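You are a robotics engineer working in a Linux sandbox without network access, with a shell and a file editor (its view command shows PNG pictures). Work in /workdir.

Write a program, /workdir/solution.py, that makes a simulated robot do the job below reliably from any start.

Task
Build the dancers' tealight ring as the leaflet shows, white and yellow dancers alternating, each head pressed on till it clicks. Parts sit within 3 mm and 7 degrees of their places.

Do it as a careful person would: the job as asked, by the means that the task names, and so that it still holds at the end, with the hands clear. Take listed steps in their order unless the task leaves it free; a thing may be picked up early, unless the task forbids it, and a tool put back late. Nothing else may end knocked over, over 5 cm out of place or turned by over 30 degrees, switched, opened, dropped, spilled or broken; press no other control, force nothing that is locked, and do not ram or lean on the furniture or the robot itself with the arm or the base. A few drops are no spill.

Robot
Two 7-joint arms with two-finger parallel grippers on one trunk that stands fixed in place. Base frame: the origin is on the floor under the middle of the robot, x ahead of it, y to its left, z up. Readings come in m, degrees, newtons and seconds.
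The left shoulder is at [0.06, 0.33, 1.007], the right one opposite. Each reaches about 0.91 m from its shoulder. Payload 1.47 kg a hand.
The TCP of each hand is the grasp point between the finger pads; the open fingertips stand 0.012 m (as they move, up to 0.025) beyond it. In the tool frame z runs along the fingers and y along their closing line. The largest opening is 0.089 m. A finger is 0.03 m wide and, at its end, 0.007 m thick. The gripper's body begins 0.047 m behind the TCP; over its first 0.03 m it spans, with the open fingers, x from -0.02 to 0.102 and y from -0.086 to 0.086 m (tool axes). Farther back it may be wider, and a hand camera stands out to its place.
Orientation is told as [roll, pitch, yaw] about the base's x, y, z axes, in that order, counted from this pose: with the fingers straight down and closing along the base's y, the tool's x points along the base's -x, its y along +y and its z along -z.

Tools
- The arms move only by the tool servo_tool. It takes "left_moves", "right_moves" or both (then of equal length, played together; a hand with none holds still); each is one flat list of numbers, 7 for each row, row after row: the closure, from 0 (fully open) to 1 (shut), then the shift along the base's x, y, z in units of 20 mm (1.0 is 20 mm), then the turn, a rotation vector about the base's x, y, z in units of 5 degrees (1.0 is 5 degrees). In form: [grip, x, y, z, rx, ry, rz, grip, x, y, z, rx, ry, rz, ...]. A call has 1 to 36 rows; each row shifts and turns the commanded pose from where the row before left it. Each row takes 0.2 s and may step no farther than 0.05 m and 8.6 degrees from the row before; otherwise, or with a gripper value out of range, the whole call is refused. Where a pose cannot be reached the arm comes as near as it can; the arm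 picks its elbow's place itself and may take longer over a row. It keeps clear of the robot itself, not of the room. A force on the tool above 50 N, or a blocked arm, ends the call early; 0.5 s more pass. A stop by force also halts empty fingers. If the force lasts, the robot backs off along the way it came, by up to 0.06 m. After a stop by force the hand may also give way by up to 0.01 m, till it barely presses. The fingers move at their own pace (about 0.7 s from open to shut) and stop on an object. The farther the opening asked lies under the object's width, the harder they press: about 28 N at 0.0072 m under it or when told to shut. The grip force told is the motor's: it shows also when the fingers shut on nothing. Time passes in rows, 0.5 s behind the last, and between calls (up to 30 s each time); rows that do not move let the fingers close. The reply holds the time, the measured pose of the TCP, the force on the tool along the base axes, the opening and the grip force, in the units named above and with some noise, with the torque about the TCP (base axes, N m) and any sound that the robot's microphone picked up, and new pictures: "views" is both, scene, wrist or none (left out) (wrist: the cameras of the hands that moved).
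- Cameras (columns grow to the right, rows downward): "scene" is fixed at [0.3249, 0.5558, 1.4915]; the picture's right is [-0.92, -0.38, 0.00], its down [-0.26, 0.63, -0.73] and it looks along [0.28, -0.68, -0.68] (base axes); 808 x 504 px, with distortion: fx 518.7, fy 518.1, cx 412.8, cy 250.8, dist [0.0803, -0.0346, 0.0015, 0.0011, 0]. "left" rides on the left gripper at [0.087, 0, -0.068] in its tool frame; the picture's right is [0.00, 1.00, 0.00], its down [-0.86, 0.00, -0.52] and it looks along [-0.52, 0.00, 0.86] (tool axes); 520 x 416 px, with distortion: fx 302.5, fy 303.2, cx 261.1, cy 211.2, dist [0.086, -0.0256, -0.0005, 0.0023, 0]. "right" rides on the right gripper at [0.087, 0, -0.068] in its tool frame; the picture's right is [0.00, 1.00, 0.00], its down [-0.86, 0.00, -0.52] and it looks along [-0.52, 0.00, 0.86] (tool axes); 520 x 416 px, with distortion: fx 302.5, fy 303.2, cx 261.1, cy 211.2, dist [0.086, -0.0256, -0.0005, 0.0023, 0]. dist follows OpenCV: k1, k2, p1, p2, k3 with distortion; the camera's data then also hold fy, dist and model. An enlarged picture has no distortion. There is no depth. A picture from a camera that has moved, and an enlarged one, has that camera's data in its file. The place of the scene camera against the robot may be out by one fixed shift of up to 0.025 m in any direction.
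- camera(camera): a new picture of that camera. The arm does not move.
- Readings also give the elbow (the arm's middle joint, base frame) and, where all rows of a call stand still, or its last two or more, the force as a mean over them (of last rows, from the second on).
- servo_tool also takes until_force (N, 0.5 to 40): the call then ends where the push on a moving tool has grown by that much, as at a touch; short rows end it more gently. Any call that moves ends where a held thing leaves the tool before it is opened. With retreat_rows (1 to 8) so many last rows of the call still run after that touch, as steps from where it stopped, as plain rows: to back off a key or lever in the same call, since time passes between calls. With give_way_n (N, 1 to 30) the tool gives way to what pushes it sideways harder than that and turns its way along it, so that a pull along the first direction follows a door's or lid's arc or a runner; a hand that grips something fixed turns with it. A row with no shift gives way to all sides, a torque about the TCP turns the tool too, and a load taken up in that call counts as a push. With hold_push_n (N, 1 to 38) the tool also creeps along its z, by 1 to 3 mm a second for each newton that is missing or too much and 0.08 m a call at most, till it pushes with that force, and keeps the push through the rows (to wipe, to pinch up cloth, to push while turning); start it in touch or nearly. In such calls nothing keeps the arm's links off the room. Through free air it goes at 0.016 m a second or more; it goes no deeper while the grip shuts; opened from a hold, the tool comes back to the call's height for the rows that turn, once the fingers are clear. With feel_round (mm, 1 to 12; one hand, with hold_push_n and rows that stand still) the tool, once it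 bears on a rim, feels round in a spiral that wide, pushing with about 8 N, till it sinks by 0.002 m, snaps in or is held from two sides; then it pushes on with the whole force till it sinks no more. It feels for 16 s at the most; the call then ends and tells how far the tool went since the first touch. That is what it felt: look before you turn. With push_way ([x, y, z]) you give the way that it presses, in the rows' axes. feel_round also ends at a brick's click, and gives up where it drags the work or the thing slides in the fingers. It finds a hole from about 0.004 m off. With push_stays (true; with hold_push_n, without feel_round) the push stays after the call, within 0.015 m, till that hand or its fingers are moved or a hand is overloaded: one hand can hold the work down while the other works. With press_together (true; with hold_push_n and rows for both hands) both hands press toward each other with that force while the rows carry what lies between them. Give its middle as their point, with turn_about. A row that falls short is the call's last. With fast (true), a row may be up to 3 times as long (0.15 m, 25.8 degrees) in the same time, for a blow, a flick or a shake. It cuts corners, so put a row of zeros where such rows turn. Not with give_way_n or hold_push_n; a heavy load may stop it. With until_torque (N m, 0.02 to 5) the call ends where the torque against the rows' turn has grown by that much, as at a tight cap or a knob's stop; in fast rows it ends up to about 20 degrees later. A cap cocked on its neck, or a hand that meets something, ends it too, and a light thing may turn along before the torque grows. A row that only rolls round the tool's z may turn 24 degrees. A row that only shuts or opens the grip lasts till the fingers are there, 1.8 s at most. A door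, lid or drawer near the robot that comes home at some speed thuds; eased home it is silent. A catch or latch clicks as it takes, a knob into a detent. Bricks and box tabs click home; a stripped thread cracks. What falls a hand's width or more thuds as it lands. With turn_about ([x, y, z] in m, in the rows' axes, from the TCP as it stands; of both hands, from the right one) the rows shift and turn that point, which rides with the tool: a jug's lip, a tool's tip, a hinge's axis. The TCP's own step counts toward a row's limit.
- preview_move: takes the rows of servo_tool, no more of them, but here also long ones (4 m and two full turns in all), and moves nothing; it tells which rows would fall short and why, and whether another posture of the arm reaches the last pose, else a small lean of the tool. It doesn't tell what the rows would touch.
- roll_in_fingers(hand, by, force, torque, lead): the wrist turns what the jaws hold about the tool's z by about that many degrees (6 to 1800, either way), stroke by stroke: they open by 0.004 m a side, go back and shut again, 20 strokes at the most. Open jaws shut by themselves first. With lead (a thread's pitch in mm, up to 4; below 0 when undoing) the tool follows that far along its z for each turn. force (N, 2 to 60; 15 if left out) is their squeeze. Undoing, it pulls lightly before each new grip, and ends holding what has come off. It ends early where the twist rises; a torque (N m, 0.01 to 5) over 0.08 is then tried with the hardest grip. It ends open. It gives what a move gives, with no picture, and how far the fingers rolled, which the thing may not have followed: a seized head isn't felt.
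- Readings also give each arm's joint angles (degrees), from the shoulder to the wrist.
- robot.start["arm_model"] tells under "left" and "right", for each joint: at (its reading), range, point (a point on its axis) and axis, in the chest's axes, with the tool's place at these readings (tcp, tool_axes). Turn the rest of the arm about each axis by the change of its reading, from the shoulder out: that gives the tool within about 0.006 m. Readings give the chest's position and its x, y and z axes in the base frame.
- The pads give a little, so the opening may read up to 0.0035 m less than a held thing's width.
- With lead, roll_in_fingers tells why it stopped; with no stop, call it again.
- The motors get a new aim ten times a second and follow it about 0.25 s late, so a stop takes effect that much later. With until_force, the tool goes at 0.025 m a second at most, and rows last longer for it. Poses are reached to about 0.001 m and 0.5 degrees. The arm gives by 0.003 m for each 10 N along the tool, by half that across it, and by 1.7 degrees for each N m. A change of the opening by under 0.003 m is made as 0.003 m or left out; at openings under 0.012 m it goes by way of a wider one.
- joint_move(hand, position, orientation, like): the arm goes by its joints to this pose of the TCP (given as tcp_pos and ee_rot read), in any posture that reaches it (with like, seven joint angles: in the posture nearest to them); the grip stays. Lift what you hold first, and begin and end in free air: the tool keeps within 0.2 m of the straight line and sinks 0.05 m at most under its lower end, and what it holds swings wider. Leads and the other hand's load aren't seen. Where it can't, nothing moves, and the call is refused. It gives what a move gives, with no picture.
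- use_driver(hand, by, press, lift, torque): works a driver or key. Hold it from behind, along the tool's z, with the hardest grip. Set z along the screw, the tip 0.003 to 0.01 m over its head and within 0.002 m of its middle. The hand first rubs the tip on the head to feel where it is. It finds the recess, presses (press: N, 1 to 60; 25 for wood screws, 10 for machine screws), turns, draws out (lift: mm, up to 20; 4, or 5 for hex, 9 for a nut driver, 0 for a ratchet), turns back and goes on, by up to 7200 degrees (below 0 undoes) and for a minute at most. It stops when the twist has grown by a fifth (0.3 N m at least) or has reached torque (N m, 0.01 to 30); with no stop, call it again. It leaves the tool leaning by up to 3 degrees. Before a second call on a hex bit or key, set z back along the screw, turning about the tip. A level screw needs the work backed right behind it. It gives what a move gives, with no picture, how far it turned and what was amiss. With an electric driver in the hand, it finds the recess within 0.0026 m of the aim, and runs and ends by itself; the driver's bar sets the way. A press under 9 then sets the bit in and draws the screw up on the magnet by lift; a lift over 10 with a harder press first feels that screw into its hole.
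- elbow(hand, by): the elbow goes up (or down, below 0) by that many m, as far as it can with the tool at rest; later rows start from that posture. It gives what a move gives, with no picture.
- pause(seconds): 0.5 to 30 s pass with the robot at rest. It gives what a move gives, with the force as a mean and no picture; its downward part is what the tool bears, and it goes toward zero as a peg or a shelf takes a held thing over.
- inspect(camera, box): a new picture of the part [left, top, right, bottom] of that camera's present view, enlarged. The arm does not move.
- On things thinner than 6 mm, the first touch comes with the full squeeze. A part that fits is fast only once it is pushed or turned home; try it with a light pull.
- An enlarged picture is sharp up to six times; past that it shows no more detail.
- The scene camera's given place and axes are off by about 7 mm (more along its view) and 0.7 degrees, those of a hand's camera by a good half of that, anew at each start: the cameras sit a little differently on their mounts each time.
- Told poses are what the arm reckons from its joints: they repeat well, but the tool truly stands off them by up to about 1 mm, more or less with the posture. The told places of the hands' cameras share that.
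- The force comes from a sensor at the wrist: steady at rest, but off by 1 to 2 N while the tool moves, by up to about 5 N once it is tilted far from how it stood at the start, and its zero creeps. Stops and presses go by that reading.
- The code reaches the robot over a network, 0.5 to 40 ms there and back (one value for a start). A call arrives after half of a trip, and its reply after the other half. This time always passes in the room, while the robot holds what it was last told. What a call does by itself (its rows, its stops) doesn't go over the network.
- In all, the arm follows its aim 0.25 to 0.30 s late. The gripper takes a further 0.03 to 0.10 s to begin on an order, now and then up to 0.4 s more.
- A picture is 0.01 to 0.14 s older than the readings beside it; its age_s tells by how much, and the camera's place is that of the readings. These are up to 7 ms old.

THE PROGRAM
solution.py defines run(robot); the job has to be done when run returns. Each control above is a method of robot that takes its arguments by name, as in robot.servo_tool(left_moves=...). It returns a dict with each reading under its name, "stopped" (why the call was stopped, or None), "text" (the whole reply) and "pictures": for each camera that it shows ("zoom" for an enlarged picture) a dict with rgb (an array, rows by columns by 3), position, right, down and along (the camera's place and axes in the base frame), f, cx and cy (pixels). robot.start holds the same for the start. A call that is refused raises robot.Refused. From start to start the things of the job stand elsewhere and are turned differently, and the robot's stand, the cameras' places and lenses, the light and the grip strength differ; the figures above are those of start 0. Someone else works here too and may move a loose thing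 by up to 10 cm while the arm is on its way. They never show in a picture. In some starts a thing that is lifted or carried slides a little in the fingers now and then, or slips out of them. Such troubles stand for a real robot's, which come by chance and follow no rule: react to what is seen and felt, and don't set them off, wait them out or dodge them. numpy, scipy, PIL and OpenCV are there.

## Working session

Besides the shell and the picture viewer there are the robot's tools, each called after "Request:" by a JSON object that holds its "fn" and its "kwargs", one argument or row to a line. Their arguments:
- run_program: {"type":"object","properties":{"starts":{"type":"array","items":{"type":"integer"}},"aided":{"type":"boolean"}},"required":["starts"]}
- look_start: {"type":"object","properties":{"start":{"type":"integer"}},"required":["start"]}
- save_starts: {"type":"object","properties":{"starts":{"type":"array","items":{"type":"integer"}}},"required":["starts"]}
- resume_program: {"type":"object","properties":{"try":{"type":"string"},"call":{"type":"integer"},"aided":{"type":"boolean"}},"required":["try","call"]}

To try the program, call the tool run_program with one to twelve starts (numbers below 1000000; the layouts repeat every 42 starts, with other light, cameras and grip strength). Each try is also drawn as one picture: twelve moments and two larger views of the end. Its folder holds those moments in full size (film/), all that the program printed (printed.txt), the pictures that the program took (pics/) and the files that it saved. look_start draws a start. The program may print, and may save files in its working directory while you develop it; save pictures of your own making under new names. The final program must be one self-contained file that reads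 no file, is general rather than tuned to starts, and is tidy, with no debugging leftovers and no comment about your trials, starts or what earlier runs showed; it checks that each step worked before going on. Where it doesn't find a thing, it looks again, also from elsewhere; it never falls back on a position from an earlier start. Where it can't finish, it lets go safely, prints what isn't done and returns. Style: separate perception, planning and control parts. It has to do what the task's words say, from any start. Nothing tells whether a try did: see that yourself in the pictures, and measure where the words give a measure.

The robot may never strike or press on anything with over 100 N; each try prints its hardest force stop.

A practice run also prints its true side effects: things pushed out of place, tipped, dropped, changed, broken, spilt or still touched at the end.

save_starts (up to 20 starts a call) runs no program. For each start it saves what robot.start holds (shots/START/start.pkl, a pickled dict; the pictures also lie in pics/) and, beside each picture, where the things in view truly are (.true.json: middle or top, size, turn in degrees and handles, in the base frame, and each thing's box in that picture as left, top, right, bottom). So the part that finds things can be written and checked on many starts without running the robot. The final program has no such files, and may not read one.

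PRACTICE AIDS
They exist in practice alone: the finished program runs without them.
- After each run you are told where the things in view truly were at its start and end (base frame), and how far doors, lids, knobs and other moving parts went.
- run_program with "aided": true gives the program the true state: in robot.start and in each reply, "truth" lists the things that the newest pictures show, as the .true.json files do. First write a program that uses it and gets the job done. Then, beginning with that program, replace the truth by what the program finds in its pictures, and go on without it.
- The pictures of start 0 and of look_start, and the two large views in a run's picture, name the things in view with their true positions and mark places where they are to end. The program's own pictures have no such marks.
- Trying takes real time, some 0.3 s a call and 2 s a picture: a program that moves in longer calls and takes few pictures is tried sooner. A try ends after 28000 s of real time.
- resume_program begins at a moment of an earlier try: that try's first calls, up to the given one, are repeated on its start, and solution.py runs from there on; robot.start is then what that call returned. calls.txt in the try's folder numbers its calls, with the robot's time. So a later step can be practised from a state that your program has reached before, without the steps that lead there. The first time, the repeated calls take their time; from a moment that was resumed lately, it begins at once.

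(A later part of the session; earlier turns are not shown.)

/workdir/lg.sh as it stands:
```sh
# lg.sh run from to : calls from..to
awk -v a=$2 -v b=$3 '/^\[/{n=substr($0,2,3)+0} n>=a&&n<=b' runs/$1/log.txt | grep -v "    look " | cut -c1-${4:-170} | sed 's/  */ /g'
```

```bash
cd /workdir && bash lg.sh 034_start171 290 400 200 | grep -v "^ head\|^ *$" | head -150
```

```text
[290 377.9] . servo l 2r g1.00 d[ -0.1 -0.5 -27.8] {'until_force': 8} -> [ 0.6393 -0.0264 0.842 ] F [0.2 0.4 0. ] w 0.0081 
[291 380.1] . servo l 8r g1.00 d[0. 0. 0.] {'hold_push_n': 5} -> [ 0.6397 -0.0271 0.8292] F [-1.1 0.6 5.5] w 0.0081 
[292 381.7] . servo l 2r g0.78 d[0. 0. 0.] -> [ 0.6397 -0.027 0.8293] F [0.2 0. 0. ] w 0.0192 
[293 382.6] . servo l 2r g0.78 d[ 0. 0. 40.] -> [ 0.6398 -0.0271 0.8452] F [ 0.4 0.3 -0.2] w 0.0192 
[294 383.8] . servo l 3r g0.78 d[ 0. 0. 61.4] -> [ 0.6398 -0.0262 0.8865] F [0.7 0.1 0.1] w 0.0192 
[295 383.8] seen_at_seat yellow dancer [ 0.6387 -0.0281 0.7915] lean 0.1 yaw 37.5 sc 0.59 | err [-0.3 -1.1 0.5] tilt 0 yaw 37.0 (0.0s)
[295 383.8] seen_at_seat yellow dancer [ 0.6389 -0.028 0.792 ] lean 0.2 yaw 37.5 sc 0.59 | err [-0.1 -1. 1. ] tilt 0 yaw 37.0 (0.0s)
[295 383.8] holds True (0.1s)
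[295 383.8] ==== STEP filled 9 real 341
[295 383.8] two_lookouts right (0.1s)
[296 386.8] . joint l -> [0.2697 0.4999 1.1298] F [ 0.6 0.1 -0.2] w 0.0192 
[297 388.8] . joint r -> [ 0.4798 -0.3449 0.8904] F [ 0.5 -0.4 0.3] w 0.0637 
[299 390.9] . joint r -> [ 0.4431 -0.3842 0.8899] F [ 0. -0.1 0. ] w 0.0637 
[300 390.9] studied head [ 0.4405 -0.3452 0.7487] lean 0.0 yaw 3.0 sc 0.84 | err [ 0.5 -1.2 -0.3] tilt 0 yaw 58.0 (0.7s)
[300 390.9] with_hole_known 0 [[], [(37, -0.07), (37, -0.11)]] (0.0s)
[300 390.9] transfer right grip [ 0. 0. 28.] pitch 0 open 0.039 [[ 0.441 -0.345 0.767] tilt 0 cam 33 c1] [[0.663 0.029 0.852] tilt 0 cam 22 c14] (0.3s)
[301 393.3] . servo r 2r g0.56 d[0. 0. 0.] -> [ 0.443 -0.3839 0.8897] F [0.1 0.2 0. ] w 0.0385 
[302 396.0] . joint r -> [ 0.4405 -0.345 0.8887] F [0.3 0.1 0. ] w 0.0385 
[303 396.0] confirmed head [ 0.4408 -0.3454 0.7488] lean 0.0 yaw 3.0 sc 0.00 | err [ 0.8 -1.4 -0.2] tilt 0 yaw 58.0 (0.0s)
[304 397.6] . servo r 5r g0.56 d[ 0.3 -0.5 -119.3] -> [ 0.4404 -0.3462 0.7935] F [0.3 0.3 0.2] w 0.0385 
[305 397.6] confirmed TROUBLE the head is not where it was
[305 397.6] !!!! TROUBLE the head is not where it was @ fill/pick/confirmed
[305 397.6] ==== STEP filled 9 real 351
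[306 399.3] . servo r 5r g0.56 d[ 0. 0. 114.6] -> [ 0.4405 -0.3456 0.8854] F [ 0.3 0.1 -0.1] w 0.0385 
[307 400.9] . joint r -> [ 0.4798 -0.3255 1.1303] F [ 0.2 0.1 -0.1] w 0.0385 
[308 402.0] . servo l 2r g1.00 d[0. 0. 0.] -> [0.27 0.5 1.1299] F [0.3 0.1 0.1] w 0.0 
[309 403.6] . joint l -> [0.4204 0.3294 1.1172] F [ 0.2 0.4 -0.4] w 0.0 
[311 405.6] . joint l -> [0.6811 0.3298 1.1162] F [ 0.5 0.2 -0.2] w 0.0 
[313 407.3] . joint l -> [0.2693 0.5002 1.1299] F [ 0.1 0.3 -0.4] w 0.0 
[314 408.9] . servo l 2r g0.00 d[0. 0. 0.] -> [0.2696 0.5001 1.1301] F [ 0.6 0.3 -0.1] w 0.0889 
[315 410.1] . servo r 2r g1.00 d[0. 0. 0.] -> [ 0.4798 -0.3252 1.1303] F [0.1 0.1 0.2] w 0.0 
[316 411.6] . joint r -> [ 0.4198 -0.3254 1.1168] F [0.1 1.4 0.1] w 0.0 
[318 413.4] . joint r -> [ 0.6807 -0.3246 1.1173] F [-0.1 1.4 -0.1] w 0.0 
[320 415.0] . joint r -> [0.6798 0.0005 1.1171] F [-0.6 1.2 -0.1] w 0.0 
[322 416.6] . joint r -> [ 0.4402 -0.0002 1.1173] F [0.4 1.5 0.4] w 0.0 
[324 418.7] . joint r -> [ 0.4795 -0.3259 1.1299] F [0.3 0.1 0.1] w 0.0 
[325 420.3] . servo r 2r g0.00 d[0. 0. 0.] -> [ 0.4795 -0.3254 1.1299] F [0.2 0.2 0.1] w 0.0889 
[325 420.3] find_disc disc [0.6034 0.0211 0.749 ] lean 0.0 yaw 6.8 sc 0.59 | err [ 0.4 -0.9 0. ] tilt 0 yaw -83.0 ; leaflet [0.8103 0.0644 0.8699] lean 0.0 yaw -17.7 sc 0.89 (0.7s)
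[325 420.3] two_lookouts left (0.0s)
[326 423.1] . joint l -> [0.4859 0.3508 1.0771] F [ 0.5 0.7 -0.2] w 0.0889 
[327 425.1] . joint l -> [0.5617 0.0918 0.9898] F [ 0.2 0.7 -0.2] w 0.0889 
[329 426.8] . joint l -> [0.562 0.0175 0.9903] F [ 0.6 0.4 -0.3] w 0.0889 
[330 428.5] . joint l -> [ 0.5687 -0.0262 1.0005] F [0.4 0.6 0. ] w 0.0889 
[331 428.5] follow_disc disc [0.6028 0.0216 0.749 ] lean 0.0 yaw 7.1 sc 0.71 | err [-0.2 -0.4 0. ] tilt 0 yaw -83.0 (0.3s)
[331 428.5] seen_at_seat yellow dancer [ 0.6394 -0.0273 0.7909] lean 0.1 yaw 37.7 sc 0.71 | err [ 0.4 -0.3 -0.1] tilt 0 yaw 37.0 (0.0s)
[331 428.5] seen_at_seat yellow dancer [ 0.6395 -0.0273 0.7905] lean 0.1 yaw 37.5 sc 0.70 | err [ 0.5 -0.3 -0.5] tilt 0 yaw 37.0 (0.0s)
[331 428.5] holds True (0.1s)
[331 428.5] seen_at_seat yellow dancer [0.5423 0.014 0.7912] lean 0.1 yaw -82.7 sc 0.68 | err [ 0.3 -0. 0.2] tilt 0 yaw 97.0 (0.0s)
[331 428.5] seen_at_seat yellow dancer [0.5423 0.0139 0.7909] lean 0.1 yaw -82.8 sc 0.67 | err [ 0.3 -0.1 -0.1] tilt 0 yaw 97.0 (0.0s)
[331 428.5] holds True (0.1s)
[331 428.5] seen_at_seat yellow dancer [0.6265 0.0777 0.7909] lean 0.2 yaw 157.2 sc 0.61 | err [-0.5 -0.3 -0.1] tilt 0 yaw -23.0 (0.0s)
[331 428.5] seen_at_seat yellow dancer [0.6266 0.0777 0.7906] lean 0.2 yaw 157.3 sc 0.62 | err [-0.4 -0.3 -0.4] tilt 0 yaw -23.0 (0.0s)
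[331 428.5] holds True (0.1s)
[331 428.5] seen_at_seat white dancer [ 0.5792 -0.0345 0.7909] lean 0.2 yaw -23.0 sc 0.73 | err [ 0.2 -0.5 -0.1] tilt 0 yaw 157.0 (0.0s)
[331 428.5] seen_at_seat white dancer [ 0.5792 -0.0345 0.7908] lean 0.2 yaw -23.0 sc 0.73 | err [ 0.2 -0.5 -0.2] tilt 0 yaw 157.0 (0.0s)
[331 428.5] holds True (0.1s)
[331 428.5] seen_at_seat white dancer [0.566 0.0704 0.7909] lean 0.1 yaw -142.8 sc 0.73 | err [-0. -0.6 -0.1] tilt 0 yaw 37.0 (0.0s)
[331 428.5] seen_at_seat white dancer [0.566 0.0705 0.7906] lean 0.2 yaw -142.8 sc 0.73 | err [ 0. -0.5 -0.4] tilt 0 yaw 37.0 (0.0s)
[331 428.5] holds True (0.1s)
[331 428.5] seen_at_seat white dancer [0.6635 0.0291 0.7909] lean 0.1 yaw 97.7 sc 0.67 | err [ 0.5 0.1 -0.1] tilt 0 yaw 97.0 (0.0s)
[331 428.5] seen_at_seat white dancer [0.6637 0.0291 0.7905] lean 0.1 yaw 97.7 sc 0.67 | err [ 0.7 0.1 -0.5] tilt 0 yaw 97.0 (0.0s)
[331 428.5] holds True (0.1s)
[331 428.5] seen_at_seat tube [0.6037 0.0221 0.795 ] lean 0.1 yaw 7.1 sc 0.83 | err [-0.3 -0.9 -0. ] tilt 0 yaw -71.0 (0.0s)
[331 428.5] seen_at_seat tube [0.6038 0.0221 0.7948] lean 0.1 yaw 7.0 sc 0.84 | err [-0.2 -0.9 -0.2] tilt 0 yaw -71.0 (0.0s)
[331 428.5] holds True (0.1s)
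[331 428.5] seen_at_seat head [0.6625 0.0292 0.8335] lean 0.0 yaw 97.2 sc 0.00 | err [ 79.5 247.2 76.5] tilt 0 yaw -94.0 (0.0s)
[331 428.5] seen_at_seat head [0.6623 0.0288 0.8347] lean 1.1 yaw 97.2 sc 0.00 | err [ 79.3 246.8 77.7] tilt 0 yaw -94.0 (0.0s)
[331 428.5] holds False (0.0s)
[331 428.5] seen_at_seat head [0.5667 0.0711 0.8336] lean 0.0 yaw -142.8 sc 0.00 | err [109.7 212.1 84.6] tilt 0 yaw -32.0 (0.0s)
[331 428.5] seen_at_seat head [0.5667 0.0712 0.8337] lean 0.8 yaw -142.8 sc 0.00 | err [109.7 212.2 84.7] tilt 0 yaw -32.0 (0.0s)
[331 428.5] holds False (0.1s)
[331 428.5] seen_at_seat head [ 0.5791 -0.0362 0.8336] lean 0.0 yaw -22.9 sc 0.01 | err [122.1 104.8 84.6] tilt 0 yaw -32.0 (0.0s)
[331 428.5] seen_at_seat head [ 0.5797 -0.0363 0.8345] lean 0.5 yaw -23.0 sc 0.01 | err [122.7 104.7 85.5] tilt 0 yaw -32.0 (0.0s)
[331 428.5] holds False (0.1s)
[331 428.5] seen_at_seat head [0.6267 0.0791 0.8334] lean 0.0 yaw 157.2 sc 0.00 | err [169.7 220.1 84.4] tilt 0 yaw -32.0 (0.0s)
[331 428.5] seen_at_seat head [0.6284 0.079 0.8325] lean 0.5 yaw 156.9 sc 0.00 | err [171.4 220. 83.5] tilt 0 yaw -32.0 (0.0s)
[331 428.5] holds False (0.0s)
[331 428.5] seen_at_seat head [0.5429 0.0139 0.8336] lean 0.0 yaw -83.0 sc 0.00 | err [ 85.9 154.9 84.6] tilt 0 yaw -32.0 (0.0s)
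[331 428.5] seen_at_seat head [0.543 0.0142 0.8346] lean 1.2 yaw -82.9 sc 0.00 | err [ 86. 155.2 85.6] tilt 0 yaw -32.0 (0.0s)
[331 428.5] holds False (0.0s)
[331 428.5] seen_at_seat head [ 0.6398 -0.0276 0.8335] lean 0.0 yaw 37.0 sc -0.00 | err [ 56.8 190.4 76.5] tilt 0 yaw -94.0 (0.0s)
[331 428.5] seen_at_seat head [ 0.6397 -0.0274 0.8337] lean 0.9 yaw 37.0 sc -0.00 | err [ 56.7 190.6 76.7] tilt 0 yaw -94.0 (0.0s)
[331 428.5] holds False (0.0s)
[331 428.5] list_loose 
[331 428.5] sought_fallen [] (0.0s)
[331 428.5] sought_fallen [] (0.0s)
[331 428.5] ==== STEP filled 9 real 376
[331 428.5] two_lookouts right (0.1s)
[332 434.2] . joint l -> [0.2696 0.4998 1.1298] F [ 0.5 0.8 -0.2] w 0.0889 
[333 435.7] . joint r -> [ 0.4789 -0.3944 0.8948] F [ 0.7 -0.4 0.3] w 0.0889 
[335 437.7] . joint r -> [ 0.4565 -0.4467 0.8954] F [0.1 0.1 0.1] w 0.0889 
[336 437.7] studied head [ 0.4416 -0.4108 0.7483] lean 0.0 yaw -5.7 sc 0.88 | err [-0.4 -1.8 -0.7] tilt 0 yaw 64.0 (0.7s)
[336 437.7] with_hole_known 0 [[], [(36, -0.02), (36, -0.07)]] (0.0s)
[336 437.7] transfer right grip [ 0. 0. 28.] pitch 0 open 0.039 [[ 0.442 -0.411 0.767] tilt 0 cam -6 c0] [[0.663 0.029 0.852] tilt 0 cam 7 c15] (0.2s)
[337 440.1] . servo r 2r g0.56 d[0. 0. 0.] -> [ 0.4566 -0.4465 0.8952] F [ 0.1 -0.1 -0.2] w 0.0393 
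[338 441.4] . joint r -> [ 0.4416 -0.4109 0.8889] F [0.1 0. 0. ] w 0.0393 
[339 441.4] confirmed head [ 0.4416 -0.4107 0.7484] lean 0.0 yaw -5.7 sc 0.00 | err [-0.4 -1.7 -0.6] tilt 0 yaw 64.0 (0.0s)
[340 443.1] . servo r 5r g0.56 d[ 0. 0.3 -120.1] -> [ 0.4409 -0.4106 0.7931] F [0.2 0.1 0.2] w 0.0393 
[341 443.1] confirmed head [ 0.4415 -0.4105 0.7484] lean 0.0 yaw -5.7 sc 0.00 | err [-0.5 -1.5 -0.6] tilt 0 yaw 64.0 (0.0s)
[342 444.1] . servo r 2r g0.56 d[ 1.2 0.1 -16.5] -> [ 0.4418 -0.4101 0.785 ] F [0.2 0.2 0.1] w 0.0393 
[343 445.6] . servo r 2r g0.56 d[ -0.6 -0.9 -36.3] {'until_force': 8} -> [ 0.4412 -0.4108 0.7669] F [0.2 0. 0.1] w 0.0393 
[344 446.8] . servo r 2r g1.00 d[0. 0. 0.] -> [ 0.4412 -0.4107 0.7668] F [0.4 0. 0. ] w 0.0192 
[345 448.3] . servo r 5r g1.00 d[ 0. 0. 18.8] -> [ 0.4415 -0.4104 0.7821] F [ 0.2 0.2 -0.1] w 0.0192 
[346 450.1] . servo r 6r g1.00 d[ 0. 0. 128.2] -> [ 0.4412 -0.4109 0.889 ] F [ 0.3 0.1 -0.1] w 0.0187 
[347 450.1] in_hand head [ 0.4397 -0.4111 0.8717] lean 0.1 yaw 174.3 sc 0.85 | err [-2.3 -1.1 -2.3] tilt 1 yaw 67.0 change [-1.8 0.3 -1.1] (0.1s)
[348 453.7] . joint r -> [0.6638 0.0282 0.8894] F [0.5 0.1 0. ] w 0.0187 
[349 453.7] in_hand head [0.6624 0.0273 0.8724] lean 0.2 yaw -173.1 sc 0.80 | err [-2.6 -1.7 -3.6] tilt 1 yaw 81.0 change [ 0. 0.5 -0.3] (0.1s)
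[349 453.7] follow_disc disc [0.6035 0.0211 0.749 ] lean 0.0 yaw 7.0 sc 0.66 | err [ 0.5 -0.9 0. ] tilt 0 yaw -83.0 (0.1s)
[349 453.7] seen_at_seat white dancer [0.6644 0.0284 0.7915] lean 0.1 yaw 97.3 sc 0.69 | err [ 1.4 -0.6 0.5] tilt 0 yaw 97.0 (0.0s)
[350 455.7] . servo r 2r g1.00 d[ 4.2 2.5 -23.8] -> [0.6655 0.0304 0.8767] F [0.2 0.1 0. ] w 0.0187 
[351 455.7] in_hand head [0.664 0.0295 0.8599] lean 0.1 yaw -173.0 sc 0.84 | err [-2. -1.5 -3.1] tilt 1 yaw 81.0 change [-0. -0.1 -0.2] (0.1s)
[351 455.7] follow_disc disc [0.6034 0.0213 0.749 ] lean 0.0 yaw 7.0 sc 0.65 | err [ 0.4 -0.7 0. ] tilt 0 yaw -83.0 (0.1s)
[351 455.7] seen_at_seat white dancer [0.6643 0.0287 0.7915] lean 0.0 yaw 97.3 sc 0.73 | err [ 1.3 -0.3 0.5] tilt 0 yaw 97.0 (0.0s)
[352 457.3] . servo r 2r g1.00 d[ 0.7 -1.8 -25.7] {'until_force': 8} -> [0.6661 0.0291 0.8643] F [0.2 0.1 0.1] w 0.0187 
[353 460.4] . servo r 13r g1.00 d[0. 0. 0.] {'hold_push_n': 3} -> [0.666 0.0291 0.8577] F [0.1 0. 2.7] w 0.0187 
[354 462.0] . servo r 5r g1.00 d[0. 0. 0.] {'hold_push_n': 10} -> [0.6671 0.0297 0.8542] F [0.2 0.1 6.7] w 0.0185 
[355 463.6] . servo r 2r g0.67 d[0. 0. 0.] -> [0.667 0.0296 0.8543] F [0.3 0.2 0. ] w 0.0296 
[356 464.6] . servo r 2r g0.67 d[ 0. 0. 40.] -> [0.6658 0.029 0.8681] F [0.2 0.1 0.1] w 0.0296 
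[357 465.5] . servo r 2r g0.67 d[ 2.4 1.2 12.4] -> [0.667 0.0294 0.8737] F [0.4 0.1 0.1] w 0.0296 
[358 466.5] . servo r 2r g0.67 d[-17.2 -10.2 24. ] -> [0.6582 0.0252 0.8872] F [0.2 0.1 0. ] w 0.0296 
[359 466.5] seen_at_seat head [0.664 0.0299 0.8335] lean 0.0 yaw 96.9 sc 0.00 | err [ -71. -150.1 83.5] tilt 90 yaw 128.0 (0.0s)
[359 466.5] seen_at_seat head [0.6641 0.0298 0.8336] lean 1.0 yaw 96.9 sc 0.00 | err [ -70.9 -150.2 83.6] tilt 90 yaw 128.0 (0.0s)
[359 466.5] holds False (0.1s)
[359 466.5] !!!! TROUBLE the head does not sit in its place @ fill/_insert2/insert/check_seat
[359 466.5] ==== STEP filled 9 real 410
[360 469.4] . joint r -> [ 0.4802 -0.3251 1.1303] F [0.4 0.1 0.3] w 0.0296 
[361 471.0] . servo l 2r g1.00 d[0. 0. 0.] -> [0.27 0.4996 1.1299] F [0.5 0.7 0. ] w 0.0 
[362 472.6] . joint l -> [0.4406 0.33 1.1368] F [ 0.9 1.3 -0.3] w 0.0 
[364 474.3] . joint l -> [0.7007 0.3294 1.1363] F [ 0.6 1.1 -0.1] w 0.0 
[366 476.1] . joint l -> [0.2696 0.5003 1.1307] F [0.6 0.5 0.4] w 0.0 
[367 477.6] . servo l 2r g0.00 d[0. 0. 0.] -> [0.27 0.5004 1.1298] F [0.5 0.6 0.2] w 0.0889 
[368 479.8] . servo r 2r g1.00 d[0. 0. 0.] -> [ 0.4799 -0.3249 1.1297] F [0.3 0.2 0.1] w 0.0 
[369 481.3] . joint r -> [ 0.4399 -0.3249 1.1371] F [ 0. 1.6 -0.1] w 0.0 
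[371 483.9] . joint r -> [ 0.7003 -0.3254 1.1367] F [ 0.1 1.5 -0.1] w 0.0 
[373 485.4] . joint r -> [0.6998 0.0006 1.1376] F [-0.2 1.9 -0.1] w 0.0 
[375 488.0] . joint r -> [0.4612 0.0001 1.137 ] F [-0.1 1.6 -0.2] w 0.0 
[377 489.9] . joint r -> [ 0.4801 -0.3257 1.1303] F [0.4 0.2 0.1] w 0.0 
[378 491.4] . servo r 2r g0.00 d[0. 0. 0.] -> [ 0.4808 -0.3253 1.1306] F [0.3 0.2 0.3] w 0.0889 
[378 491.4] find_disc disc [0.6033 0.0211 0.749 ] lean 0.0 yaw 6.7 sc 0.55 | err [ 0.3 -0.9 0. ] tilt 0 yaw -83.0 ; leaflet [0.8103 0.0644 0.8699] lean 0.0 yaw -17.7 sc 0.89 (0.7s)
[378 491.4] two_lookouts left (0.0s)
[379 494.2] . joint l -> [0.4863 0.3512 1.0767] F [ 0. 0.6 -0.3] w 0.0889 
[380 496.4] . joint l -> [0.5613 0.0907 0.9901] F [0. 0.8 0.3] w 0.0889 
[382 498.1] . joint l -> [0.561 0.018 0.9907] F [0.4 0.6 0.1] w 0.0889 
[383 499.8] . joint l -> [ 0.5692 -0.0262 1.0013] F [0.1 0.7 0.4] w 0.0889 
[384 499.8] follow_disc disc [0.6027 0.0215 0.749 ] lean 0.0 yaw 7.1 sc 0.63 | err [-0.3 -0.5 0. ] tilt 0 yaw -83.0 (0.2s)
[384 499.8] seen_at_seat yellow dancer [ 0.6395 -0.0273 0.7912] lean 0.0 yaw 37.4 sc 0.70 | err [ 0.5 -0.3 0.2] tilt 0 yaw 37.0 (0.0s)
[384 499.8] seen_at_seat yellow dancer [ 0.6395 -0.0273 0.791 ] lean 0.1 yaw 37.3 sc 0.70 | err [ 0.5 -0.3 -0. ] tilt 0 yaw 37.0 (0.0s)
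[384 499.8] holds True (0.1s)
[384 499.8] seen_at_seat yellow dancer [0.5424 0.0138 0.7914] lean 0.1 yaw -83.3 sc 0.64 | err [ 0.4 -0.2 0.4] tilt 0 yaw 97.0 (0.0s)
[384 499.8] seen_at_seat yellow dancer [0.5424 0.0137 0.7912] lean 0.1 yaw -83.3 sc 0.63 | err [ 0.4 -0.3 0.2] tilt 0 yaw 97.0 (0.0s)
```

```bash
cd /workdir && cat src/e_scene.py; ls runs/034_start171/pics | sed -n 1,5p; ls runs/034_start171/pics | grep -a "34[0-9]\|35[0-9]"
```

```text
class Scene:
    """All that is known of the table, of the ring so far and of the loose parts."""

    def __init__(self, views):
        self.table = Table(views)
        self.leaflet = best_of([fitted_level(LEAFLET, views, pose, 18 * MM) for pose
                                in large_candidates(LEAFLET, views, self.table, 12 * MM)], FOUND)
        self.disc = None
        self.filled, self.loose = [], []

    def at_seat(self, seat):
        return Thing(seat.shape, self.disc.pose @ seat.pose)

    def seated(self):
        return [self.at_seat(seat) for seat in self.filled]

    def things(self, *but):
        """All that stands on the table, but for the given things and the parts at the given seats."""
        seated = [self.at_seat(seat) for seat in self.filled if seat not in but]
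        return [thing for thing in (self.leaflet, self.disc, *seated, *self.loose)
                if thing is not None and thing not in but]

    def among_others(self, views, *but):
        """The views for fitting something that the other things may hide; the tube hides nothing."""
        return [view.among([thing for thing in self.things(*but) if thing.shape is not TUBE])
                for view in views]

    def is_listed(self, part, *but):
        """Whether a find is only another sight of a known thing."""
        return any(other.shape is part.shape and np.linalg.norm(other.middle - part.middle) < 12 * MM
                   for other in self.things(*but))

    def empty_seats(self):
        return [seat for seat in SEATS if seat not in self.filled]

    def needed(self, shape):
        return sum(seat.shape is shape for seat in self.empty_seats())

    def find_disc(self, views):
        """Looks for the disc with all that is on it: first where it was, then all over the table."""
        whole = Assembly(self.filled)
        found = self.disc and best_of([fitted_level(whole, views, self.disc.pose, 6 * MM)], SURE)
        if not found:
            poses = large_candidates(DISC, views, self.table, 6 * MM)
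            if any(seat in SLOTS for seat in self.filled):
                turned = [pose @ Pose(rot=turn(UP, yaw)) for pose in poses[:1] for yaw in range(0, 360, 5)]
                poses = sorted(turned, key=lambda pose: -judged(whole, views, pose, 3 * MM).score)[:4]
            poses += [self.disc.pose] if self.disc else []
            found = best_of([fitted_level(whole, views, pose, 9 * MM) for pose in poses], FOUND)
        if not found:
            raise Trouble("the disc is not in sight")
        self.disc = Thing(DISC, found.pose, found.score)

    def follow_disc(self, views):
        """Fits the disc anew where it was last seen."""
        found = fitted_level(Assembly(self.filled), views, self.disc.pose, 4 * MM)
        if found.score < FOUND:
            raise Trouble("the disc is not where it was")
        self.disc = Thing(DISC, found.pose, found.score)

    def seen_at_seat(self, seat, views, firm=False):
        """Fits the part at a seat; if firm, it is known to stand upright and fully home."""
        part = self.at_seat(seat)
        others = [self.disc] + [self.at_seat(other) for other in self.filled
                                if other not in (seat, seat.base) or seat.shape is TEALIGHT and other is RECESS]
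        views = [view.among(others) for view in views]
        shift, twist = ((1.5 * MM, 1.5 * MM, 0.2 * MM), (0.3, 0.3, 3)) if firm else (2 * MM, 3)
        return refined(seat.shape, views, part.pose, shift, twist)

    def sought(self, shape, views, low, high, toppled=False):
        """Candidates for the loose parts of one kind."""
        count = self.needed(shape)
        poses = placed(shape, shape.standing(), (TABLE, MAT))
        if toppled:
            rots = shape.standing() if shape is HEAD else shape.toppled()
            poses = placed(shape, rots, (TABLE, MAT, TABLE + DISC.height))
        hiding = [thing.cloud[::11] for thing in (self.leaflet, *self.seated()) if thing]
        views = [view.behind(hiding) for view in views]
        found = find_parts(shape, views, low, high, poses, count) if count else []
        return [part for part in found if self.table.top[map_cells(part.middle)]]

    def sought_at_ring(self, shape, views):
        """Candidates for a part that has fallen beside the ring, onto it or into the tube."""
        rots = shape.standing() + ([] if shape is HEAD else shape.leaning() + shape.toppled())
        poses = placed(shape, rots, [TABLE] + [TABLE + top for top, _ in RING_TOPS])
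        centre, views = self.disc.middle, self.among_others(views, self.disc, self.leaflet)
        return find_parts(shape, views, centre - 0.12, centre + 0.12, poses, 1) if self.needed(shape) else []

    def list_loose(self, parts):
        """Keeps the best of the candidates that claim the same room, and gives back the others.

        Much looks like a head, so heads come last.
        """
        self.loose, others = [], []
        for part in sorted(parts, key=lambda part: 0.2 * (part.shape is HEAD) - 0.15 * (part.lean < 20)
                           - part.score):
            free = all(apart(part.middle, other.middle) > 0.35 * (part.shape.width + other.shape.width)
                       for other in (*self.loose, *self.seated()))
            (self.loose if free else others).append(part)
        return [part for part in others if not self.is_listed(part)]

    def clues(self, shape, views, known):
        return [Clues(view.among([thing for thing in known if thing.shape is not TUBE]), shape, known, self.table)
                for view in views]

    def sure_things(self, *but):
        return [thing for thing in self.things(self.disc, *but) if thing not in self.loose or thing.score > SURE]

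    def sought_fallen(self, shape, views, spare):
        """Candidates, in any attitude, that make up the count of one colour's dancers, or one more."""
        known, found, tried = self.sure_things(), [], []
        count = self.needed(shape) + spare - sum(part.shape is shape for part in self.loose if part in known)
        while self.needed(shape) and len(found) < count and len(tried) < count + 2:
            clues = self.clues(shape, views, known + found)
            tried.append(likeliest_place(clues, self.table, tried))
            fit = tumbled(clues, tried[-1])
            found += [fit] if fit and fit.score > 0.7 * FOUND else []
        return found

    def studied(self, part, views):
        """A loose part as close pictures show it, standing, leaning or toppled."""
        shape, views = part.shape, self.among_others(views, part)
        floors = self.table.floors(part.middle, shape.width / 2)
        floors += [TABLE + top for top, under in RING_TOPS
                   if apart(part.middle, self.disc.middle) < (under.width + shape.height) / 2]
        fit = find_again(part, views, floors, shape.standing(), 7 * MM)
        if isinstance(shape, Dancer):
            other = fit.score < 0.6 and tumbled(self.clues(shape, views, self.sure_things(part)), part.middle)
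        else:
            other = (fit.score < 0.78 or fit.lean > 8 or shape is HEAD) and find_again(
                part, views, floors, shape.toppled() + shape.leaning() * (shape is not HEAD), 10 * MM)
        favour = 0.01 if shape is HEAD else 0.04
        return max(fit, other or fit, key=lambda thing: thing.score + favour * (thing.lean < 20))

    def confirmed(self, part, pose, view):
        """The pose of a part that is about to be taken, from one more picture."""
        views = self.among_others([view], part)
        twist = 0.05 if isinstance(part.shape, Round) else (0.2, 0.2, 0.7)
        seen = refined(part.shape, views, pose, (2 * MM, 2 * MM, 0.2 * MM), twist)
        if agreement(part.shape, views, seen.pose, NO_SHIFT, 0.5 * MM)[0] < FOUND:
            raise Trouble(f"the {part.shape.name} is not where it was")
        return seen.pose

    def aim(self, seat, view, held):
        """Where a seat is now, going by the disc or by the part that guides into the seat."""
        views = [view.behind([held.cloud[::5]])]
        self.follow_disc(views)
        if seat.base is None:
            views = [views[0].among([part for part in self.seated() if part.shape is not TUBE])]
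            return fitted_level(DISC, views, self.disc.pose, 1.5 * MM).pose @ seat.pose
        pose, base = self.at_seat(seat).pose, self.seen_at_seat(seat.base, views, firm=True)
        shift = base.pose.to_world(seat.base.pose.to_local(seat.pose.pos)) - pose.pos
        return pose.shifted(at_height(shift, 0)) if base.score > FOUND else pose

    def holds(self, seat, views, least=0.8 * FOUND):
        """Whether the pictures show a seat's part in its place, and in no other pose much better."""
        firm, free = (self.seen_at_seat(seat, views, firm) for firm in (True, False))
        off = min(apart(fit.middle, self.at_seat(seat).middle) for fit in (firm, free))
        return firm.score > max(least, free.score - 0.2) and off < 2.5 * MM

    def replace(self, part, by=None):
        self.loose = [other for other in self.loose if other is not part] + ([by] if by else [])


def squared(pose, shape):
    """A part's pose in the tool's frame once the pads have centred it between them."""
    if shape is DISC:
        return pose
    middle = pose.to_world(shape.middle)
    normal = pose.rot[:, 1] if isinstance(shape, Dancer) else pose.axis
    across, along = abs(normal[1]) > 0.5, abs(normal[1]) < 0.87
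    rot = swing_onto(normal, unit(normal * (along, across, along)))
    return pose.turned(rot, middle).shifted(-Y_AXIS * middle[1])


def in_hand(part, view):
    """Fits a held part in the picture of the hand that holds it.

    It may have slid down or up or swung between the pads; each needs its lead in score to be believed.
    """
    shape, views, tool = part.shape, [view.between_fingers()], view.tool

    def fitted(swings, slides):
        shifts, rated = np.outer(slides, -way_out(tool) * MM), []
        for swing in swings:
            pose = part.pose.turned(turn(tool.rot[:, 1], swing), tool.to_world(UP * 0.018))
            scores = agreement(shape, views, pose, shifts, 0.6 * MM)
            rated.append(Thing(shape, pose.shifted(shifts[scores.argmax()]), scores.max()))
        return refined(shape, views, best_of(rated, -1).pose, (0.7 * MM, 0.3 * MM, 0.5 * MM), (0.1, 0.7, 0.1),
                       reach=2 * MM, axes=tool.rot)

    fits = [(fitted([0], [0]), 0), (fitted([0], np.arange(2, 20, 0.7)), 0.06),
            (fitted([0], np.arange(-12, -2, 0.7)), 0.15)]
    if shape is not HEAD:
        fits.append((fitted(range(-24, 25, 2), np.arange(-1, 2)), 0.15))
    return max(fits, key=lambda entry: entry[0].score - entry[1])[0]
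000_left.json
000_left.png
000_right.json
000_right.png
000_scene.json
341_zoom.json
341_zoom.png
343_zoom.json
343_zoom.png
348_left.json
348_left.png
350_left.json
350_left.png
356_right.json
356_right.png
358_right.json
358_right.png
```

```bash
cd /workdir && cat src/c_view.py; cat dv.py
```

```text
# ======================================================================================
# Perception: shapes are laid over the hands' pictures and moved till their edges agree.
# ======================================================================================

WHITE_TINT = (0.085, -0.04)


class Eye:
    """What is learnt of a hand's camera: how it sits and how it shows the table's colour."""

    def __init__(self):
        self.mount = Pose()
        self.table_tint = np.zeros(2)


class View:
    """One picture with its lens, and the hand that took it."""

    def __init__(self, picture, eye, tool, opening):
        axes = np.array([picture[name] for name in ("right", "down", "along")], float).T
        told = Pose(picture["position"], Rotation.from_matrix(axes).as_matrix())
        self.eye, self.tool, self.on_tool = eye, tool, tool.inverse() @ told
        self.rgb = np.asarray(picture["rgb"], np.float32)
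        self.focal = np.array([picture["f"], picture.get("fy", picture["f"])])
        self.centre = np.array([picture["cx"], picture["cy"]])
        self.bend = np.array(picture.get("dist", np.zeros(5)), float)
        self.fields, self.others = {}, []
        self.free = np.ones(self.rgb.shape[:2], np.uint8)
        for low, high in finger_boxes(opening):
            self.cover(self.tool.to_world(box_skin(low - MM, high + MM, 0.02)))

    @property
    def pose(self):
        return self.tool @ self.on_tool @ self.eye.mount

    def cover(self, points):
        """Rules out the part of the picture that a convex body hides."""
        local = self.pose.to_local(points)
        local = local[local[:, 2] > 15 * MM]
        if len(local) > 2:
            hull = cv2.convexHull(np.rint(self.pixels(local)).astype(np.int32))
            cv2.fillConvexPoly(self.free, hull, 0)
            cv2.polylines(self.free, [hull], True, 0, 2 + int(2 * MM * self.scale(points.mean(axis=0))))

    def behind(self, clouds):
        view = copy.copy(self)
        view.free = self.free.copy()
        for cloud in clouds:
            view.cover(cloud)
        return view

    def among(self, things):
        """The view for fitting something that these things may partly hide."""
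        view = copy.copy(self)
        view.others = things
        return view

    def unhidden(self, local):
        return ~hidden(self.pose.to_world(local), self.pose.pos, self.others)

    def from_hand(self, tool):
        """The same lens on the hand in another pose, for working out where things will show."""
        view = copy.copy(self)
        view.tool = tool
        return view

    def between_fingers(self):
        """The view for what its own hand holds, which the fingers do not hide."""
        view = copy.copy(self)
        view.free = np.ones_like(self.free)
        return view

    def pixels(self, local):
        depth = np.maximum(local[..., 2], 1e-3)
        x, y = local[..., 0] / depth, local[..., 1] / depth
        if self.bend.any():
            k1, k2, p1, p2 = self.bend[:4]
            square = np.minimum(x * x + y * y, 2.0)
            gain = 1 + square * (k1 + k2 * square)
            x, y = (x * gain + 2 * p1 * x * y + p2 * (square + 2 * x * x),
                    y * gain + 2 * p2 * x * y + p1 * (square + 2 * y * y))
        return np.stack([x, y], axis=-1) * self.focal + self.centre

    def project(self, points):
        return self.pixels(self.pose.to_local(points))

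    def cells(self, pixels):
        """The nearest rows and columns, and which of the pixels are in plain sight."""
        height, width = self.free.shape
        columns = np.clip(pixels[..., 0] + 0.5, 0, width - 1).astype(np.intp)
        rows = np.clip(pixels[..., 1] + 0.5, 0, height - 1).astype(np.intp)
        inside = (columns > 1) & (columns < width - 2) & (rows > 1) & (rows < height - 2)
        return rows, columns, inside & (self.free[rows, columns] > 0)

    def shows(self, points):
        return self.cells(self.project(points))[2]

    def scale(self, point):
        """Pixels to the metre at a point."""
        return self.focal[0] / max(self.pose.to_local(point)[2], 0.05)

    def sample(self, pixels):
        pixels = pixels.astype(np.float32)
        return cv2.remap(self.rgb, pixels[..., 0], pixels[..., 1], cv2.INTER_CUBIC,
                         borderMode=cv2.BORDER_REPLICATE)

    def tint_map(self):
        """The colours against the table's; where burnt out, they are at least as warm as white."""
        key = tuple(self.eye.table_tint)
        if key not in self.fields:
            smooth = cv2.GaussianBlur(self.rgb, (0, 0), 1.0)
            light = np.log(smooth + 4)
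            tints = light[..., ::2] - light[..., 1:2] - self.eye.table_tint
            warmed = np.clip(tints, (WHITE_TINT[0], -np.inf), (np.inf, WHITE_TINT[1]))
            self.fields[key] = np.where(smooth[..., :2] > 248, warmed, tints)
        return self.fields[key]

    def tints(self, points):
        """The colour at the points, and which of them are in sight."""
        rows, columns, seen = self.cells(self.project(points))
        return self.tint_map()[rows, columns], seen

    def grain(self, blur):
        """How the lines run near each pixel: their normal's doubled angle as a complex number."""
        blur = max(0.7, round(blur * 2) / 2)
        if blur not in self.fields:
            light = cv2.GaussianBlur(np.log(self.rgb + 25), (0, 0), 0.4 + 0.25 * blur)
            dx, dy = (cv2.Scharr(light, cv2.CV_32F, *order) / 32 for order in ((1, 0), (0, 1)))
            xx, yy, xy = (cv2.GaussianBlur((a * b).sum(axis=2), (0, 0), blur)
                          for a, b in ((dx, dx), (dy, dy), (dx, dy)))
            self.fields[blur] = (xx - yy + 2j * xy) / (xx + yy + 4e-4 / (1 + blur))
        return self.fields[blur]

    def lines_at(self, local, ways):
        """The pixels of points on lines, in the camera's frame, and the lines' normals there."""
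        pixels = self.pixels(local)
        along = unit(self.pixels(local + 1e-4 * ways) - pixels)
        return pixels, along[:, ::-1] * (-1, 1)

    def edge_offsets(self, pixels, normals, reach):
        """How far along each normal the likeliest edge lies, and where there is one."""
        steps = np.arange(-np.ceil(reach) - 1.5, np.ceil(reach) + 1.6, 0.5)
        track = pixels[:, None] + steps[:, None] * normals[:, None]
        sideways = normals[:, None, ::-1] * (-1, 1)
        colours = sum(self.sample(track + k * sideways) for k in (-1.2, 0, 1.2)) / 3
        slope = np.linalg.norm(colours[:, 2:] - colours[:, :-2], axis=2)
        before, here, after = slope[:, :-2], slope[:, 1:-1], slope[:, 2:]
        steps = steps[2:-2]
        worth = np.sqrt(here) * np.exp(-(steps / reach) ** 2 / 2)
        worth[(here <= before) | (here < after) | (here < 3)] = 0
        best = np.arange(len(pixels)), worth.argmax(axis=1)
        curve = np.minimum(before[best] - 2 * here[best] + after[best], -1e-6)
        offsets = steps[best[1]] + np.clip((before[best] - after[best]) / curve, -1, 1) / 4
        return offsets, (worth[best] > 0) & self.cells(pixels)[2]


def agreement(shape, views, pose, shifts, slack, most=400):
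    """For each shift of a pose, how well the shape's edges run along lines in the pictures.

    1 is a perfect match and 0 is chance, as are lines that all run one way. slack is how far
    off an edge may lie.
    """
    total, weight = np.zeros(len(shifts)), np.zeros(len(shifts))
    central = pose.shifted(shifts.mean(axis=0))
    for view in views:
        camera = view.pose
        on_camera = camera.inverse() @ central
        points, ways = shape.edges(central.to_local(camera.pos))
        keep = np.linspace(0, len(points) - 1, min(most, len(points))).astype(int)
        local = on_camera.to_world(points[keep])
        _, normals = view.lines_at(local, ways[keep] @ on_camera.rot.T)
        moves = (shifts - shifts.mean(axis=0)) @ camera.rot
        rows, columns, seen = view.cells(view.pixels(local + moves[:, None]))
        seen &= view.unhidden(local)
        field = view.grain(slack * view.scale(central.to_world(shape.middle)))
        found, wanted = field[rows, columns], (normals[:, 0] - 1j * normals[:, 1]) ** 2
        usual = (wanted * seen).sum(axis=1) / np.maximum(seen.sum(axis=1), 1)
        total += (found * (wanted - usual[:, None]) * seen).real.mean(axis=1)
        weight += seen.mean(axis=1) * (1 - np.abs(usual) ** 2)
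    return total / np.maximum(weight + 0.05, 0.5)


def coloured(shape, views, pose, shifts):
    """For each shift of a pose, the share of the shape's spots that have the right colour."""
    right, count = np.zeros((2, len(shape.tints), len(shifts)))
    central = pose.shifted(shifts.mean(axis=0))
    for view in views:
        for k, spots in enumerate(shape.spots(central.to_local(view.pose.pos))):
            tints, seen = view.tints(pose.to_world(spots) + shifts[:, None])
            seen &= ~hidden(central.to_world(spots), view.pose.pos, view.others)
            right[k] += (shape.has_colour(tints, k) & seen).sum(axis=1)
            count[k] += seen.sum(axis=1)
    shares = right / np.maximum(count, 4)
    shares[1:][count[1:] < 4] = 1
    return shares.min(axis=0)


NO_SHIFT = np.zeros((1, 3))


def judged(shape, views, pose, slack=0.5 * MM):
    """The thing at a pose, scored by its edges; the wrong colour lowers the score."""
    edges = agreement(shape, views, pose, NO_SHIFT, slack)[0]
    colour = coloured(shape, views, pose, NO_SHIFT)[0]
    return Thing(shape, pose, float(edges * min(1.0, colour / 0.5)))


def align(shape, views, cameras, spreads, reaches, start=0.0):
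    """Finds the numbers that lay a shape's edges best on the pictures' edges.

    cameras(numbers) gives each view's camera in the shape's frame. spreads tells how far
    each number may stray from zero, and reaches how far edges are sought in each round.
    """
    spreads = np.asarray(spreads, float)
    loose = np.diag(spreads)[spreads > 0]
    state = (start * np.ones(len(spreads)))[spreads > 0] / spreads[spreads > 0]
    for reach in reaches:
        now = cameras(state @ loose)
        nudged = [cameras((state + 1e-3 * step) @ loose) for step in np.eye(len(loose))]
        slopes, gaps, bounds = [], [], []
        for k, view in enumerate(views):
            points, ways = shape.edges(now[k].pos)
            pixels, normals = view.lines_at(now[k].to_local(points), ways @ now[k].rot)
            span = np.clip(reach * view.focal[0] / np.linalg.norm(now[k].pos - shape.middle), 1.5, 25)
            offsets, found = view.edge_offsets(pixels, normals, span)
            found &= view.unhidden(now[k].to_local(points))
            moved = np.array([view.pixels(other[k].to_local(points)) for other in nudged])
            slopes.append(((moved - pixels) * normals).sum(axis=2).T[found] / 1e-3)
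            gaps.append(offsets[found])
            bounds.append(np.full(found.sum(), span / 4))
        slopes, gaps, bounds = map(np.concatenate, (slopes, gaps, bounds))
        step = np.zeros(len(state))
        for widen in (4, 2, 1, 1, 1):
            weights = 0.25 / ((widen * bounds) ** 2 + (gaps - slopes @ step) ** 2)
            step = np.linalg.solve(slopes.T * weights @ slopes + np.eye(len(state)),
                                   slopes.T @ (weights * gaps) - state)
        state += step
    return state @ loose


def refined(shape, views, pose, shift, twist, reach=3 * MM, axes=np.eye(3)):
    """Fits a thing's pose; shift and twist bound the change along and about the axes.

    Its size is left a little loose, so that blurred edges are not taken for nearness.
    """
    middle = pose.to_world(shape.middle)

    def changed(numbers):
        return pose.turned(spin(axes @ numbers[3:6]), middle).shifted(axes @ numbers[:3])

    def cameras(numbers):
        back = changed(numbers).inverse()
        return [back @ place.shifted((place.pos - middle) * numbers[6]) for place in places]

    places = [view.pose for view in views]
    spreads = [*(np.ones(3) * shift), *np.radians(np.ones(3) * twist), 0.3 * MM / shape.width]
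    reaches = np.geomspace(reach, 0.5 * MM, 6).tolist() + [0.5 * MM]
    return judged(shape, views, changed(align(shape, views, cameras, spreads, reaches)))


def level_grid(low, high, step):
    xs, ys = np.meshgrid(np.arange(low[0], high[0], step), np.arange(low[1], high[1], step),
                         indexing="ij")
    return np.stack([xs, ys, np.zeros_like(xs)], axis=-1)


def searched(shape, views, trials, step, count):
    """The best places, well apart, for a shape; each trial is a pose with shifts to try."""
    found = []
    for pose, shifts in trials:
        tiles = (shifts - shifts.min(axis=0, initial=np.inf)) // (30 * step) @ (1, 1000, 0)
        for tile in (shifts[tiles == number] for number in np.unique(tiles)):
            centre = pose.to_world(shape.middle) + tile.mean(axis=0)
            near = [view for view in views if angle_between(view.pose.axis, centre - view.pose.pos) < 55]
            tile = tile[coloured(shape, near, pose, tile) > 0.35]
            if len(tile):
                scores = agreement(shape, near, pose, tile, 0.5 * step, most=70)
                found += [Thing(shape, pose.shifted(tile[k]), scores[k]) for k in np.argsort(-scores)[:12]]
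    return distinct(found, count, 4 * step)


def likely_trials(shape, views, poses, grid, step):
    """Each pose with those shifts of a level grid where the pictures show the shape's colour."""
    @functools.lru_cache(maxsize=None)
    def layer(level):
        right, count = np.zeros((2, *grid.shape[:2]))
        for view in views:
            tints, seen = view.tints(grid + UP * level * step)
            right += seen & shape.has_colour(tints, 0)
            count += seen
        return right / np.maximum(count, 1)

    for pose in poses:
        cells = np.rint(pose.to_world(shape.spots(pose.to_local(UP * 10))[0]) / step).astype(int)
        share = np.mean([np.roll(layer(z), (-x, -y), axis=(0, 1)) for x, y, z in cells], axis=0)
        yield pose, grid[share > 0.3]


def distinct(things, count, gap):
    """The best few things that lie at least a gap apart."""
    kept, middles = [], np.empty((0, 3))
    for thing in sorted(things, key=lambda thing: -thing.score):
        if len(kept) == count:
            break
        if not (np.linalg.norm((middles - thing.middle)[:, :2], axis=1) < gap).any():
            kept.append(thing)
            middles = np.vstack([middles, thing.middle])
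    return kept
from dev import *
import time
exec(''.join(open(f).read() for f in sorted(glob.glob('/workdir/src/[a-z]_*.py'))))
def view_of(f,eye,opening=WIDEST):
    p=pic(f);told=Pose(p['position'],Rotation.from_matrix(np.array([p['right'],p['down'],p['along']]).T).as_matrix())
    return View(p,eye,told@CAMERA.inverse(),opening)
def overlay(v,things,scale=2,colour=(0,255,0)):
    im=draw(v,[],scale=scale)
    for t in things:
        P=t.pose.to_world(t.shape.edges(t.pose.to_local(v.pose.pos))[0]);P=P[v.pose.to_local(P)[:,2]>.02];draw(v,P,colour,scale,im)
    return im
SH={'slotted disc':DISC,'dancer':WHITE,'brass holder':HOLDER,'battery tealight':TEALIGHT,'clear tube shade':TUBE,'bead head':HEAD}
def true_thing(t):
    s=SH[t['name']];R=turn(UP,t['yaw']+(30 if s is DISC else 0));c=np.array(t['centre'])
    return Thing(s,Pose(at_height(c,t['foot_top_z'][0] if t['tilt']<45 else c[2]-.0095),R))
_SHAPES = {s.name: s for s in (DISC, LEAFLET, HOLDER, TEALIGHT, TUBE, HEAD, WHITE, YELLOW)}
def up(t): return None if t is None else Thing(_SHAPES[t[0]], Pose(t[1], t[2]), t[3])
class Run:
    def __init__(s,name):
        s.dir='/workdir/runs/'+name;s.d=pickle.load(open(s.dir+'/rec.pkl','rb'));s.looks={l['n']:l for l in s.d['looks']}
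        s.files=sorted((f for f in glob.glob(s.dir+'/pics/*.png') if not os.path.basename(f).startswith('000_')),key=lambda f:int(os.path.basename(f).split('_')[0]));s.files=s.files[len(s.files)-len(s.looks):]
    def eye(s,hand,n=None):
        st=s.looks[n or max(s.looks)]['state'];p,r,t,b=st['eyes'][hand=='right'];e=Eye();e.mount=Pose(p,r);e.table_tint=t;return e
    def view(s,n,eye=None):
        l=s.looks[n];f=[s.files[sorted(s.looks).index(n)]]
        return View(pic(f[0]),eye or s.eye(l['hand']),Pose(*l['tool']),l['opening'])
    def tagged(s,tag,hand=None): return [n for n,l in s.looks.items() if l['tag']==tag and hand in(None,l['hand'])]
    def scene(s,n):
        d=s.looks[n]['state'];sc=Scene.__new__(Scene);sc.table=Table.__new__(Table);vars(sc.table).update(s.d['table']);sc.table.inland=depths(sc.table.top)
        sc.leaflet,sc.disc,sc.loose=up(d['leaflet']),up(d['disc']),[up(t) for t in d['loose']];sc.filled=[SEATS[k] for k in d['filled']];return sc
    def load(s,n):
        l=s.looks[n];h=l['state']['held'][l['hand']=='right'];t=up(h[0]);return Thing(t.shape,Pose(*l['tool'])@t.pose)
    def truth(s,n,name=None): return [t for t in s.looks[n]['truth'] if name in(None,t['name'])]
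class FakeRobot:
    def __init__(s,start): s.start=start
def job_at(R,n,state=None):
    """A job in the state of look n, arms at home."""
    st=dict(R.d['start']);job=Job(FakeRobot(st));job.scene=R.scene(n)
    for a in job.arms: a.eye=R.eye(a.hand);a.angles=a.home.angles;a.pose=a.home.pose
    job.planner=Planner(job.scene,job.arms);return job
def ap(a): return f"[{np.round(a.tool.pos, 3)} tilt {angle_between(a.tool.axis, -UP):.0f} cam {bearing(a.tool.rot[:, 0]):.0f} c{a.cost:.0f} lean {angle_between(a.part.axis,UP):.0f} z {a.part.pos[2]:.4f}]"
def trs(r): return r and f"{r.arm.hand} grip {np.round(r.grip.tool.pos * 1e3)} w{r.grip.width*1e3:.0f} pitch {np.degrees(np.arcsin(r.grip.tool.rot[2, 0])):.0f} open {r.opening:.3f} {ap(r.pick)} {ap(r.put)}"
```

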